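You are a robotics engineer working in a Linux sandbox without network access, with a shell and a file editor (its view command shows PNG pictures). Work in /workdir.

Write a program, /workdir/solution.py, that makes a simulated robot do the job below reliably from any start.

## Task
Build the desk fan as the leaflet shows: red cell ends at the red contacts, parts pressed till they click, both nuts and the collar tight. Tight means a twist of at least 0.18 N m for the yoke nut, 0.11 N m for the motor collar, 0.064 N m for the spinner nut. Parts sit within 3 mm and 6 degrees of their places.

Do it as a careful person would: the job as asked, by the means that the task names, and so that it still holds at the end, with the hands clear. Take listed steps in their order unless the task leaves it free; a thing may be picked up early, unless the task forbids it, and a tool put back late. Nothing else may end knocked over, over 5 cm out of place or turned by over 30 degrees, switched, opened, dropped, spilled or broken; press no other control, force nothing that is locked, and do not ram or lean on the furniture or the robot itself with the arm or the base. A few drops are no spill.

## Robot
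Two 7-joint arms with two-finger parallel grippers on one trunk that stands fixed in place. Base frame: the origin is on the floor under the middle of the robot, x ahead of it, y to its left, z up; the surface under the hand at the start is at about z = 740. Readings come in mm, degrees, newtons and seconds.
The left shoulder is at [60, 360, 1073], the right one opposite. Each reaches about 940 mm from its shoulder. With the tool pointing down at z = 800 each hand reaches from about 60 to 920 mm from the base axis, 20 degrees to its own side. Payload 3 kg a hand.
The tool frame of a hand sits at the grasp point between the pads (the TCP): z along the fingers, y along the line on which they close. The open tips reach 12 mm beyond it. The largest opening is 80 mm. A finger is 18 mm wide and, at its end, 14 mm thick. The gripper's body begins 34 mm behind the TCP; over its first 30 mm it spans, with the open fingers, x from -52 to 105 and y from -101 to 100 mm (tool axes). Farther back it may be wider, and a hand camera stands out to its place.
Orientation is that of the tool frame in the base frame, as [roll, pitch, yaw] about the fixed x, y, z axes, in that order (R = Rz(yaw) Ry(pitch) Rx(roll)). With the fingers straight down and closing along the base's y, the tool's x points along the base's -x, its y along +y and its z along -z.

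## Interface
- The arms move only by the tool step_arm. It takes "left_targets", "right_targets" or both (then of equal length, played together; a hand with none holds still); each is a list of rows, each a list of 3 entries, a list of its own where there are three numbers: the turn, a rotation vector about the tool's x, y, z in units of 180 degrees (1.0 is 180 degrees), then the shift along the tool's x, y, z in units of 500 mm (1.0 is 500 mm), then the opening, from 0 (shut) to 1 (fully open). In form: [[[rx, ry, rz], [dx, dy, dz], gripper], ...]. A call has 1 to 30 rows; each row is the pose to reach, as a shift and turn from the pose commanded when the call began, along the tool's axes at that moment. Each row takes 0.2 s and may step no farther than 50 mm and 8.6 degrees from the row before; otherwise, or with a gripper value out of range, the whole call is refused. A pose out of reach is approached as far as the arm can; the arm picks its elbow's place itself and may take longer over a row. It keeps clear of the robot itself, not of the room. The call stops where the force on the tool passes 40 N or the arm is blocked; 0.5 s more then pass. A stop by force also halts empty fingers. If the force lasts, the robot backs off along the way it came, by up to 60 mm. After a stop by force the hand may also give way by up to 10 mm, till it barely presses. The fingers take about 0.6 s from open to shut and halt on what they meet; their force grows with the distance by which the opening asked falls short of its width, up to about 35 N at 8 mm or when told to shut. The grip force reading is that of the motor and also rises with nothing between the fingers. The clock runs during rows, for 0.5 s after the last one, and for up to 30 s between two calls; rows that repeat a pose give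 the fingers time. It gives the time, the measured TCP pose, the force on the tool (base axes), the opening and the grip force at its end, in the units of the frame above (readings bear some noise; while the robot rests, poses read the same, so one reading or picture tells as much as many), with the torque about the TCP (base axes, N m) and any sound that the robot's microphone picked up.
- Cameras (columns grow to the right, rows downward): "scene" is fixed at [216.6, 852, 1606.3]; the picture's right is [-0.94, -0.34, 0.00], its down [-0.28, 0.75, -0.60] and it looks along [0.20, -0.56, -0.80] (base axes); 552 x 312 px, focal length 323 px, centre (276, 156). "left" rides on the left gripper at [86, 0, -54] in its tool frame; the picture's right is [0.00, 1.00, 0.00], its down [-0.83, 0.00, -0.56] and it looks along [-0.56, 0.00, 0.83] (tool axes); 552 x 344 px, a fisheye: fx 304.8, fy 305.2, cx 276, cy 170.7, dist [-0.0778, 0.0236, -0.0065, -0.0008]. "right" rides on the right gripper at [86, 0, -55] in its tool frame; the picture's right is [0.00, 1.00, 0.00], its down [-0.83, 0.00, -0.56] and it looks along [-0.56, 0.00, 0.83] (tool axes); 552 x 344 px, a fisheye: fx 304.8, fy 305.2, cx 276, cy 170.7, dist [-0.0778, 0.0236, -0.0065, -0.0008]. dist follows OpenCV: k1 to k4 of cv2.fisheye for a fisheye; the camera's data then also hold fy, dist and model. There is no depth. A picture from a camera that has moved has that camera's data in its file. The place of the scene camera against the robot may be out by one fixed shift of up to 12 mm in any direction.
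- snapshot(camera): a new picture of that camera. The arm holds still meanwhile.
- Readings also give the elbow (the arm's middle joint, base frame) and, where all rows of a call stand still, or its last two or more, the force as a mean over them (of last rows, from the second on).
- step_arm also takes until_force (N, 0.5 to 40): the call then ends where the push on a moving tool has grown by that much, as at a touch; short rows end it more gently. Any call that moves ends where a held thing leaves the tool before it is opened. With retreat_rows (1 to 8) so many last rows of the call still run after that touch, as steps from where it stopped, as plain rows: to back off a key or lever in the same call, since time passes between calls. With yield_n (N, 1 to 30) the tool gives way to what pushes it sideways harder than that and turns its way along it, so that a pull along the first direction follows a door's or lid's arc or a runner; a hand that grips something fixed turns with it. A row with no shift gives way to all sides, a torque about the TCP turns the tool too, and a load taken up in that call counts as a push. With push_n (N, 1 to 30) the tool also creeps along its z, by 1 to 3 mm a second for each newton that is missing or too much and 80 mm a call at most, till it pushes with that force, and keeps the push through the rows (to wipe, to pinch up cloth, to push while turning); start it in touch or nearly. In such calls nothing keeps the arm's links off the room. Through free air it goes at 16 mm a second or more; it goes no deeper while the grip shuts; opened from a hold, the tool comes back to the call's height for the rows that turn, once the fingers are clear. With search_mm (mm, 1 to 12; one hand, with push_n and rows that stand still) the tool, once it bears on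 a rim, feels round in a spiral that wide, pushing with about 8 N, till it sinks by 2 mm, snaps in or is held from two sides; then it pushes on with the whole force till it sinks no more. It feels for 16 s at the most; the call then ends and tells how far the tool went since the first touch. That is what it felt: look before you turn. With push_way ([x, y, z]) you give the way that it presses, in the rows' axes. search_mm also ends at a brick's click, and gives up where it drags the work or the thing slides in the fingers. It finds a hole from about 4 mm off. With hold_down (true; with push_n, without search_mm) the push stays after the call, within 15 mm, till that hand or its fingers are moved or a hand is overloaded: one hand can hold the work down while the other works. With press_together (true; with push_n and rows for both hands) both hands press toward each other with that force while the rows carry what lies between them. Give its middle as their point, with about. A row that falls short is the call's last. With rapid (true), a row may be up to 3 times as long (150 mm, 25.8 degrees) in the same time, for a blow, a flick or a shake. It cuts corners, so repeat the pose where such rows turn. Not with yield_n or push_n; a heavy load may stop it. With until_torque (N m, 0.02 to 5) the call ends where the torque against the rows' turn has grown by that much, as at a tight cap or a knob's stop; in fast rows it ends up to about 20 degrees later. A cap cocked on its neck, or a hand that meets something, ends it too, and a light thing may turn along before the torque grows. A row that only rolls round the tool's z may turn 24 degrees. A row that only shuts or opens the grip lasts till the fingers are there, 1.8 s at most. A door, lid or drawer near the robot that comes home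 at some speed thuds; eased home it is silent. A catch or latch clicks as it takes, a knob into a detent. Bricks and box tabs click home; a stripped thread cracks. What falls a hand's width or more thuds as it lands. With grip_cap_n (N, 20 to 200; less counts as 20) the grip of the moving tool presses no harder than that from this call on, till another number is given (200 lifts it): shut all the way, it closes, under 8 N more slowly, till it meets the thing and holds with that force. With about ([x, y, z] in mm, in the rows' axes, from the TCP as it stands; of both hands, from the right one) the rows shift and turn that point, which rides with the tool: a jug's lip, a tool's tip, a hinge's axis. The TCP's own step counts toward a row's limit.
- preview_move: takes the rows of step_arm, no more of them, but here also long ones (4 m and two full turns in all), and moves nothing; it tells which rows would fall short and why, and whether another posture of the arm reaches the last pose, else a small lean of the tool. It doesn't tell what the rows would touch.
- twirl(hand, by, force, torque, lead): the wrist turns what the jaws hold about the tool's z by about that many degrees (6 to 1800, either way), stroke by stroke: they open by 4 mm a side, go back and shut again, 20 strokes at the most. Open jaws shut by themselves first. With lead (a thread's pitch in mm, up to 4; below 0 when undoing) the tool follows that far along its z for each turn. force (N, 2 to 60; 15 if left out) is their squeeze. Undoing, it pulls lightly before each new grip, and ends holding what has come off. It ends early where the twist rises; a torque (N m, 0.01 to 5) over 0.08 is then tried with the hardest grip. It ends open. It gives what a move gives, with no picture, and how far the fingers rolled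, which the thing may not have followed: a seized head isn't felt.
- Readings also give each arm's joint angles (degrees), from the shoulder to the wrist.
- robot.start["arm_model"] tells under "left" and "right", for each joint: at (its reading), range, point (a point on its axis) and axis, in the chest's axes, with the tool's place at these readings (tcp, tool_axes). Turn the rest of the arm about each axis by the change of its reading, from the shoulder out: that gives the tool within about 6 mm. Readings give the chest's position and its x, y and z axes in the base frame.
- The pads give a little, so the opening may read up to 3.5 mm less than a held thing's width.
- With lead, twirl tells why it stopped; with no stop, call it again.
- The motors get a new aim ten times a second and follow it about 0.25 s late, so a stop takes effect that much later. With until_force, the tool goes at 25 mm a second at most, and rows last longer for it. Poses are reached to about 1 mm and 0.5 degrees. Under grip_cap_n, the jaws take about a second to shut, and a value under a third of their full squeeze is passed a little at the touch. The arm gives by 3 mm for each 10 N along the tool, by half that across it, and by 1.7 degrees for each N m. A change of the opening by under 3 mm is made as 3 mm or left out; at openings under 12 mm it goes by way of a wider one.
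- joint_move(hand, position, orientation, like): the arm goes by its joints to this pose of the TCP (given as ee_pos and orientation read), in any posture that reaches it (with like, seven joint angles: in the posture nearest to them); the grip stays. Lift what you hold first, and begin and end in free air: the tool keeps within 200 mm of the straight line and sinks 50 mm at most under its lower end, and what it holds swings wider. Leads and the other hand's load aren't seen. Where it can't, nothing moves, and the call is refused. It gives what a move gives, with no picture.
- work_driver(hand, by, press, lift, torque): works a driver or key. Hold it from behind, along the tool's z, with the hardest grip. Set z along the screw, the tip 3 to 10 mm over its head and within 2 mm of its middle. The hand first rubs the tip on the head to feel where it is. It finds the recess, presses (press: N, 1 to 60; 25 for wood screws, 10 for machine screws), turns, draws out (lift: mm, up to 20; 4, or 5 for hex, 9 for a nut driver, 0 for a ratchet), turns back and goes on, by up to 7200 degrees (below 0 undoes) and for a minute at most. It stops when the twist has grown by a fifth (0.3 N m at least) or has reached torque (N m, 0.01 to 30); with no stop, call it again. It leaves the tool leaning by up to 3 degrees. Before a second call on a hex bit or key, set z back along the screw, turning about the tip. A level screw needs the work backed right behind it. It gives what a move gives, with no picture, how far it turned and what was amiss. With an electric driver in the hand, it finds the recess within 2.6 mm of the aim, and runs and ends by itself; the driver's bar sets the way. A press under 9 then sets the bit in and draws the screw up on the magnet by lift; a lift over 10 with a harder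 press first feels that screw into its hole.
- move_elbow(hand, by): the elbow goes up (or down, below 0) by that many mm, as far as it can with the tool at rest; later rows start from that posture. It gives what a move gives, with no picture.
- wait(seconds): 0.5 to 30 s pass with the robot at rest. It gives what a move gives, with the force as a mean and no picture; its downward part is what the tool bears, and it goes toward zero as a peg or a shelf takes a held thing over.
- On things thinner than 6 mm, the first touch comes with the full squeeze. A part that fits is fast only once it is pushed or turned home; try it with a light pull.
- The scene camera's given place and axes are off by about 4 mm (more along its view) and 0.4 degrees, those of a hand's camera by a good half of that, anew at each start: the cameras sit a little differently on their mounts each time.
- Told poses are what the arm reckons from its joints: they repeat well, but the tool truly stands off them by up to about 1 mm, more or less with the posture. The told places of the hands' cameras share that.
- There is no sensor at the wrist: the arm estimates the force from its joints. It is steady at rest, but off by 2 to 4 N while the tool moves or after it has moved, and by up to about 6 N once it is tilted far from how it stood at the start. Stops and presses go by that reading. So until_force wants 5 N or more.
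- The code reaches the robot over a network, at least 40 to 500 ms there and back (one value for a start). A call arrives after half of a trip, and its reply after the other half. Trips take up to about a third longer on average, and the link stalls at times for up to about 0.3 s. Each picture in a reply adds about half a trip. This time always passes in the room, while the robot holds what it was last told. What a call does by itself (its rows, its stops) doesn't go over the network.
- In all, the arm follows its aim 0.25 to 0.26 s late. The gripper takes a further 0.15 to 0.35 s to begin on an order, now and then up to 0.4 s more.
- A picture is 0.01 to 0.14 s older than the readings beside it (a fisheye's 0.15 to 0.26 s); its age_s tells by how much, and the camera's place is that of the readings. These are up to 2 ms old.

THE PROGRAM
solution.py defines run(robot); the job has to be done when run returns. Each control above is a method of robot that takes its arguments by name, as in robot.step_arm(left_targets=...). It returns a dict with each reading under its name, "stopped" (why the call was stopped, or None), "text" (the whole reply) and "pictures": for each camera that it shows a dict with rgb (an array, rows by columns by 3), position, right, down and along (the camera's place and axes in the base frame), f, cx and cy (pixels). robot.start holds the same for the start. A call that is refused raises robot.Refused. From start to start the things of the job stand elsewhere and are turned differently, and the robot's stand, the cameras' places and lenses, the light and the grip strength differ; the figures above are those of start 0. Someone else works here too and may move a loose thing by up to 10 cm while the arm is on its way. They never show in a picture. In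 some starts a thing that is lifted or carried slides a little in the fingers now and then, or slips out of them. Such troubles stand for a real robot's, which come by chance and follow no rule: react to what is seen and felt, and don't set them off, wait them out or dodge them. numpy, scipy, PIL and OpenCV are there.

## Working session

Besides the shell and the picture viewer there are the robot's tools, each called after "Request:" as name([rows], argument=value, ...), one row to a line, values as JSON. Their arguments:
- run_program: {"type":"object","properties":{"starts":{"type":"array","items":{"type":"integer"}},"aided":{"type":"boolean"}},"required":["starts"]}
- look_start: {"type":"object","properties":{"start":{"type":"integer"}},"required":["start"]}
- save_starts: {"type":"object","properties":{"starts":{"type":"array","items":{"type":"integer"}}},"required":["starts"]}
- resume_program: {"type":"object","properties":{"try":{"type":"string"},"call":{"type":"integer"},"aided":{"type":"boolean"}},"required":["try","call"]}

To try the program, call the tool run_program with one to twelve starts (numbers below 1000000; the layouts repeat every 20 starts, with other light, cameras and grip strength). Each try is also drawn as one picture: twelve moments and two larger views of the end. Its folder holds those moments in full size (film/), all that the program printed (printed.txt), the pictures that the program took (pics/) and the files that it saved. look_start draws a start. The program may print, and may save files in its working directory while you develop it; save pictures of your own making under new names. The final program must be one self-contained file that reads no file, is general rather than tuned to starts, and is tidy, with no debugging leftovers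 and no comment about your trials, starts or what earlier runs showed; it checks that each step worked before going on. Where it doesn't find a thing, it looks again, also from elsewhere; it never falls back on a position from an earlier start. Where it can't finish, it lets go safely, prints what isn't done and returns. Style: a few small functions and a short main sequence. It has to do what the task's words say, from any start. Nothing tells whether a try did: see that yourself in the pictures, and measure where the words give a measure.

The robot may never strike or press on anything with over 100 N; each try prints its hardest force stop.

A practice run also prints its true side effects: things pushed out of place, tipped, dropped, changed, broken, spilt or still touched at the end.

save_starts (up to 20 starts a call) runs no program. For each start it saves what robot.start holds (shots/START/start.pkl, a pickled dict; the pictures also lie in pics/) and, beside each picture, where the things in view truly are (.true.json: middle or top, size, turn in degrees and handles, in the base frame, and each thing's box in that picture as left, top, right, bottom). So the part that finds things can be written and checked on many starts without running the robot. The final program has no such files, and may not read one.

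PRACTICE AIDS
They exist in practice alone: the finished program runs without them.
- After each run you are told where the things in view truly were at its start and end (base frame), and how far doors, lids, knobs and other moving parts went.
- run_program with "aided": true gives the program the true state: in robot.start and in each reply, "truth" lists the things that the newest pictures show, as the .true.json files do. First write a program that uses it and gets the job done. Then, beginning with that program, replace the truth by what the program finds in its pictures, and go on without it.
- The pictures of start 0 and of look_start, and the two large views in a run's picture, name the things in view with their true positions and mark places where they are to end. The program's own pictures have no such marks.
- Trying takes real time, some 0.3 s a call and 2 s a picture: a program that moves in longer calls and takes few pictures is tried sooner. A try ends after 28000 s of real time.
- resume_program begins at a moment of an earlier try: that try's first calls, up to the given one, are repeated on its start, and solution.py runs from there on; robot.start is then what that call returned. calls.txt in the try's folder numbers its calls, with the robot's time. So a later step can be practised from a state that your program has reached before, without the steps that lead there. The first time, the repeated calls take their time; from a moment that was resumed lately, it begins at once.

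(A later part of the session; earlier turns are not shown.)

View /workdir/runs/050_start161/film.png

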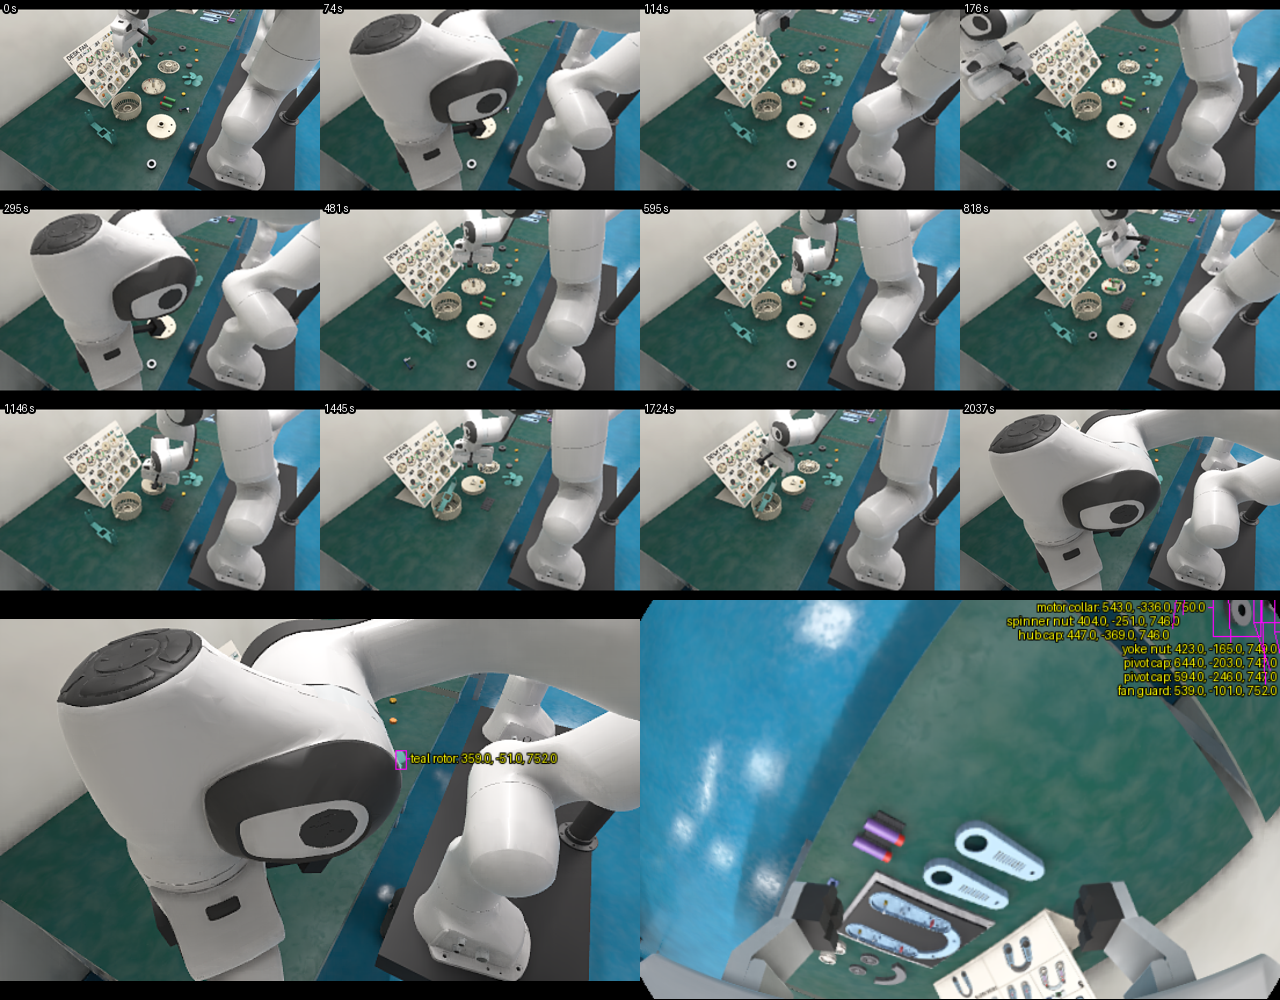

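View /workdir/v/audit0.png

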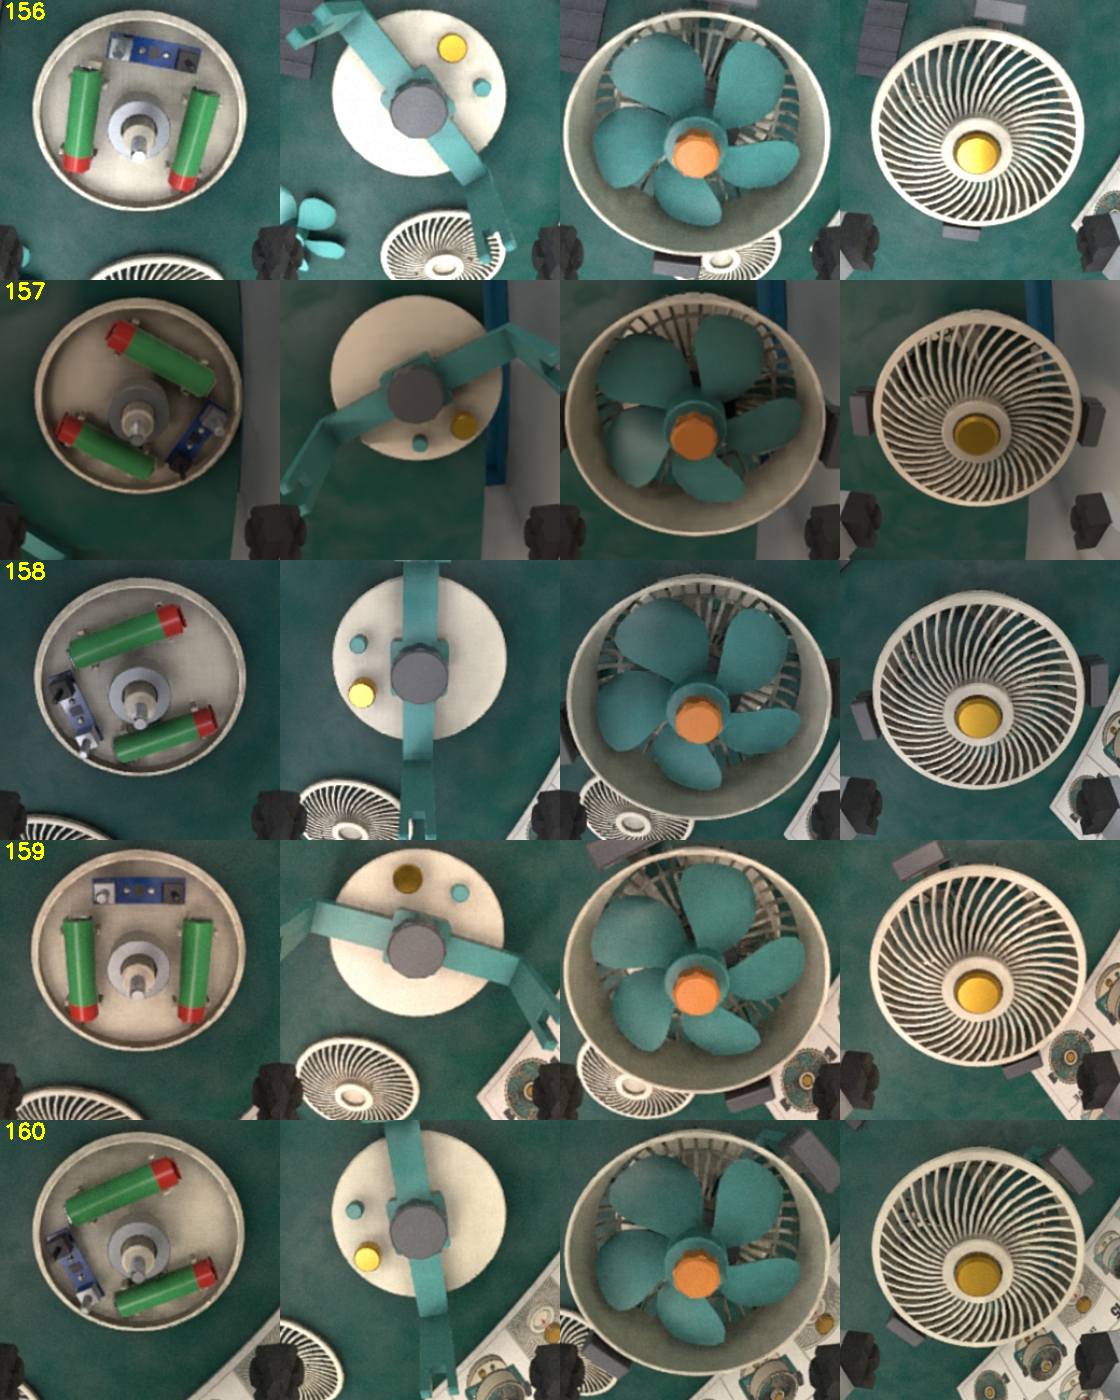

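View /workdir/v/audit1.png

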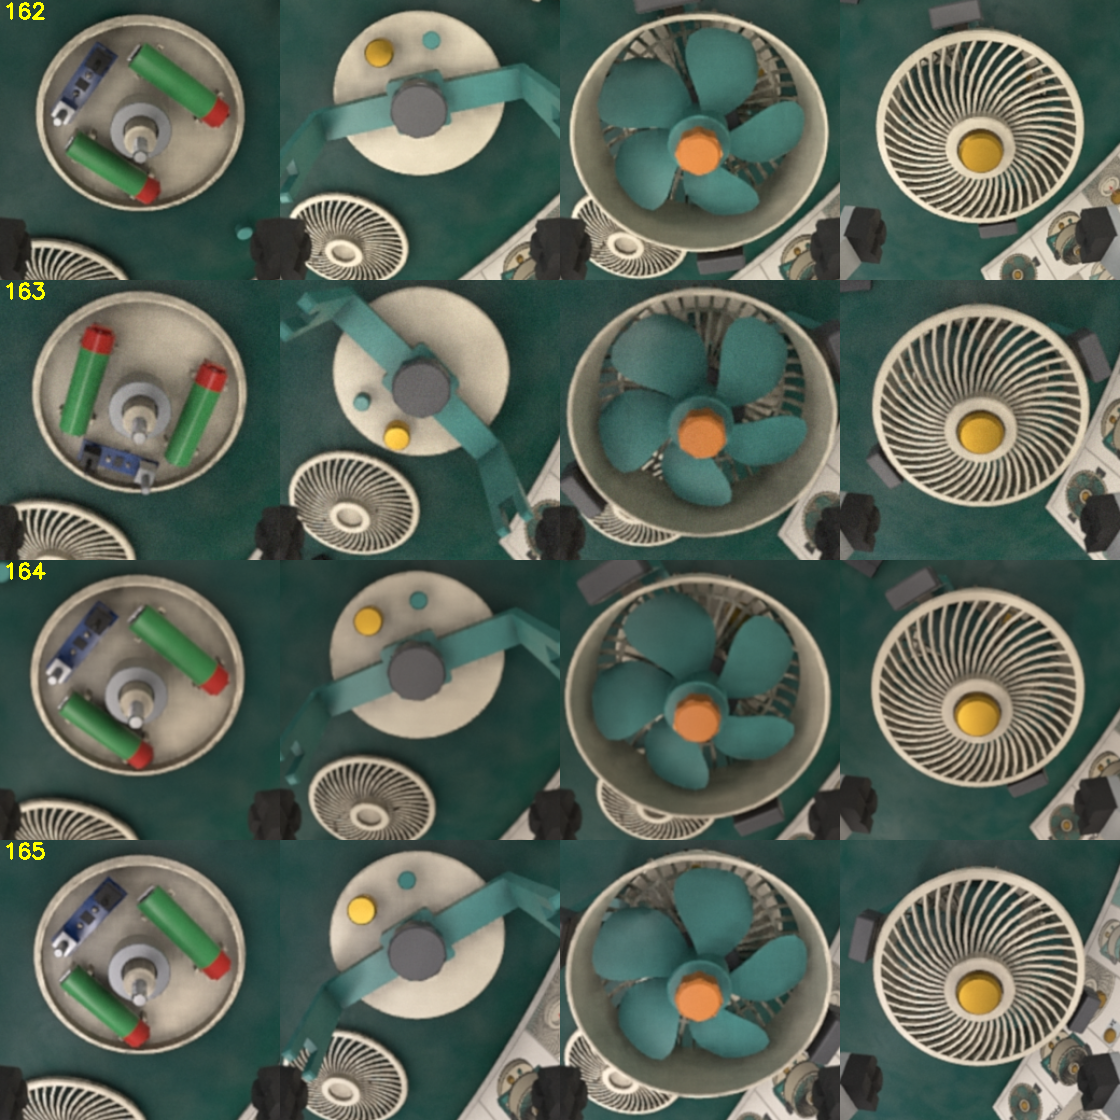

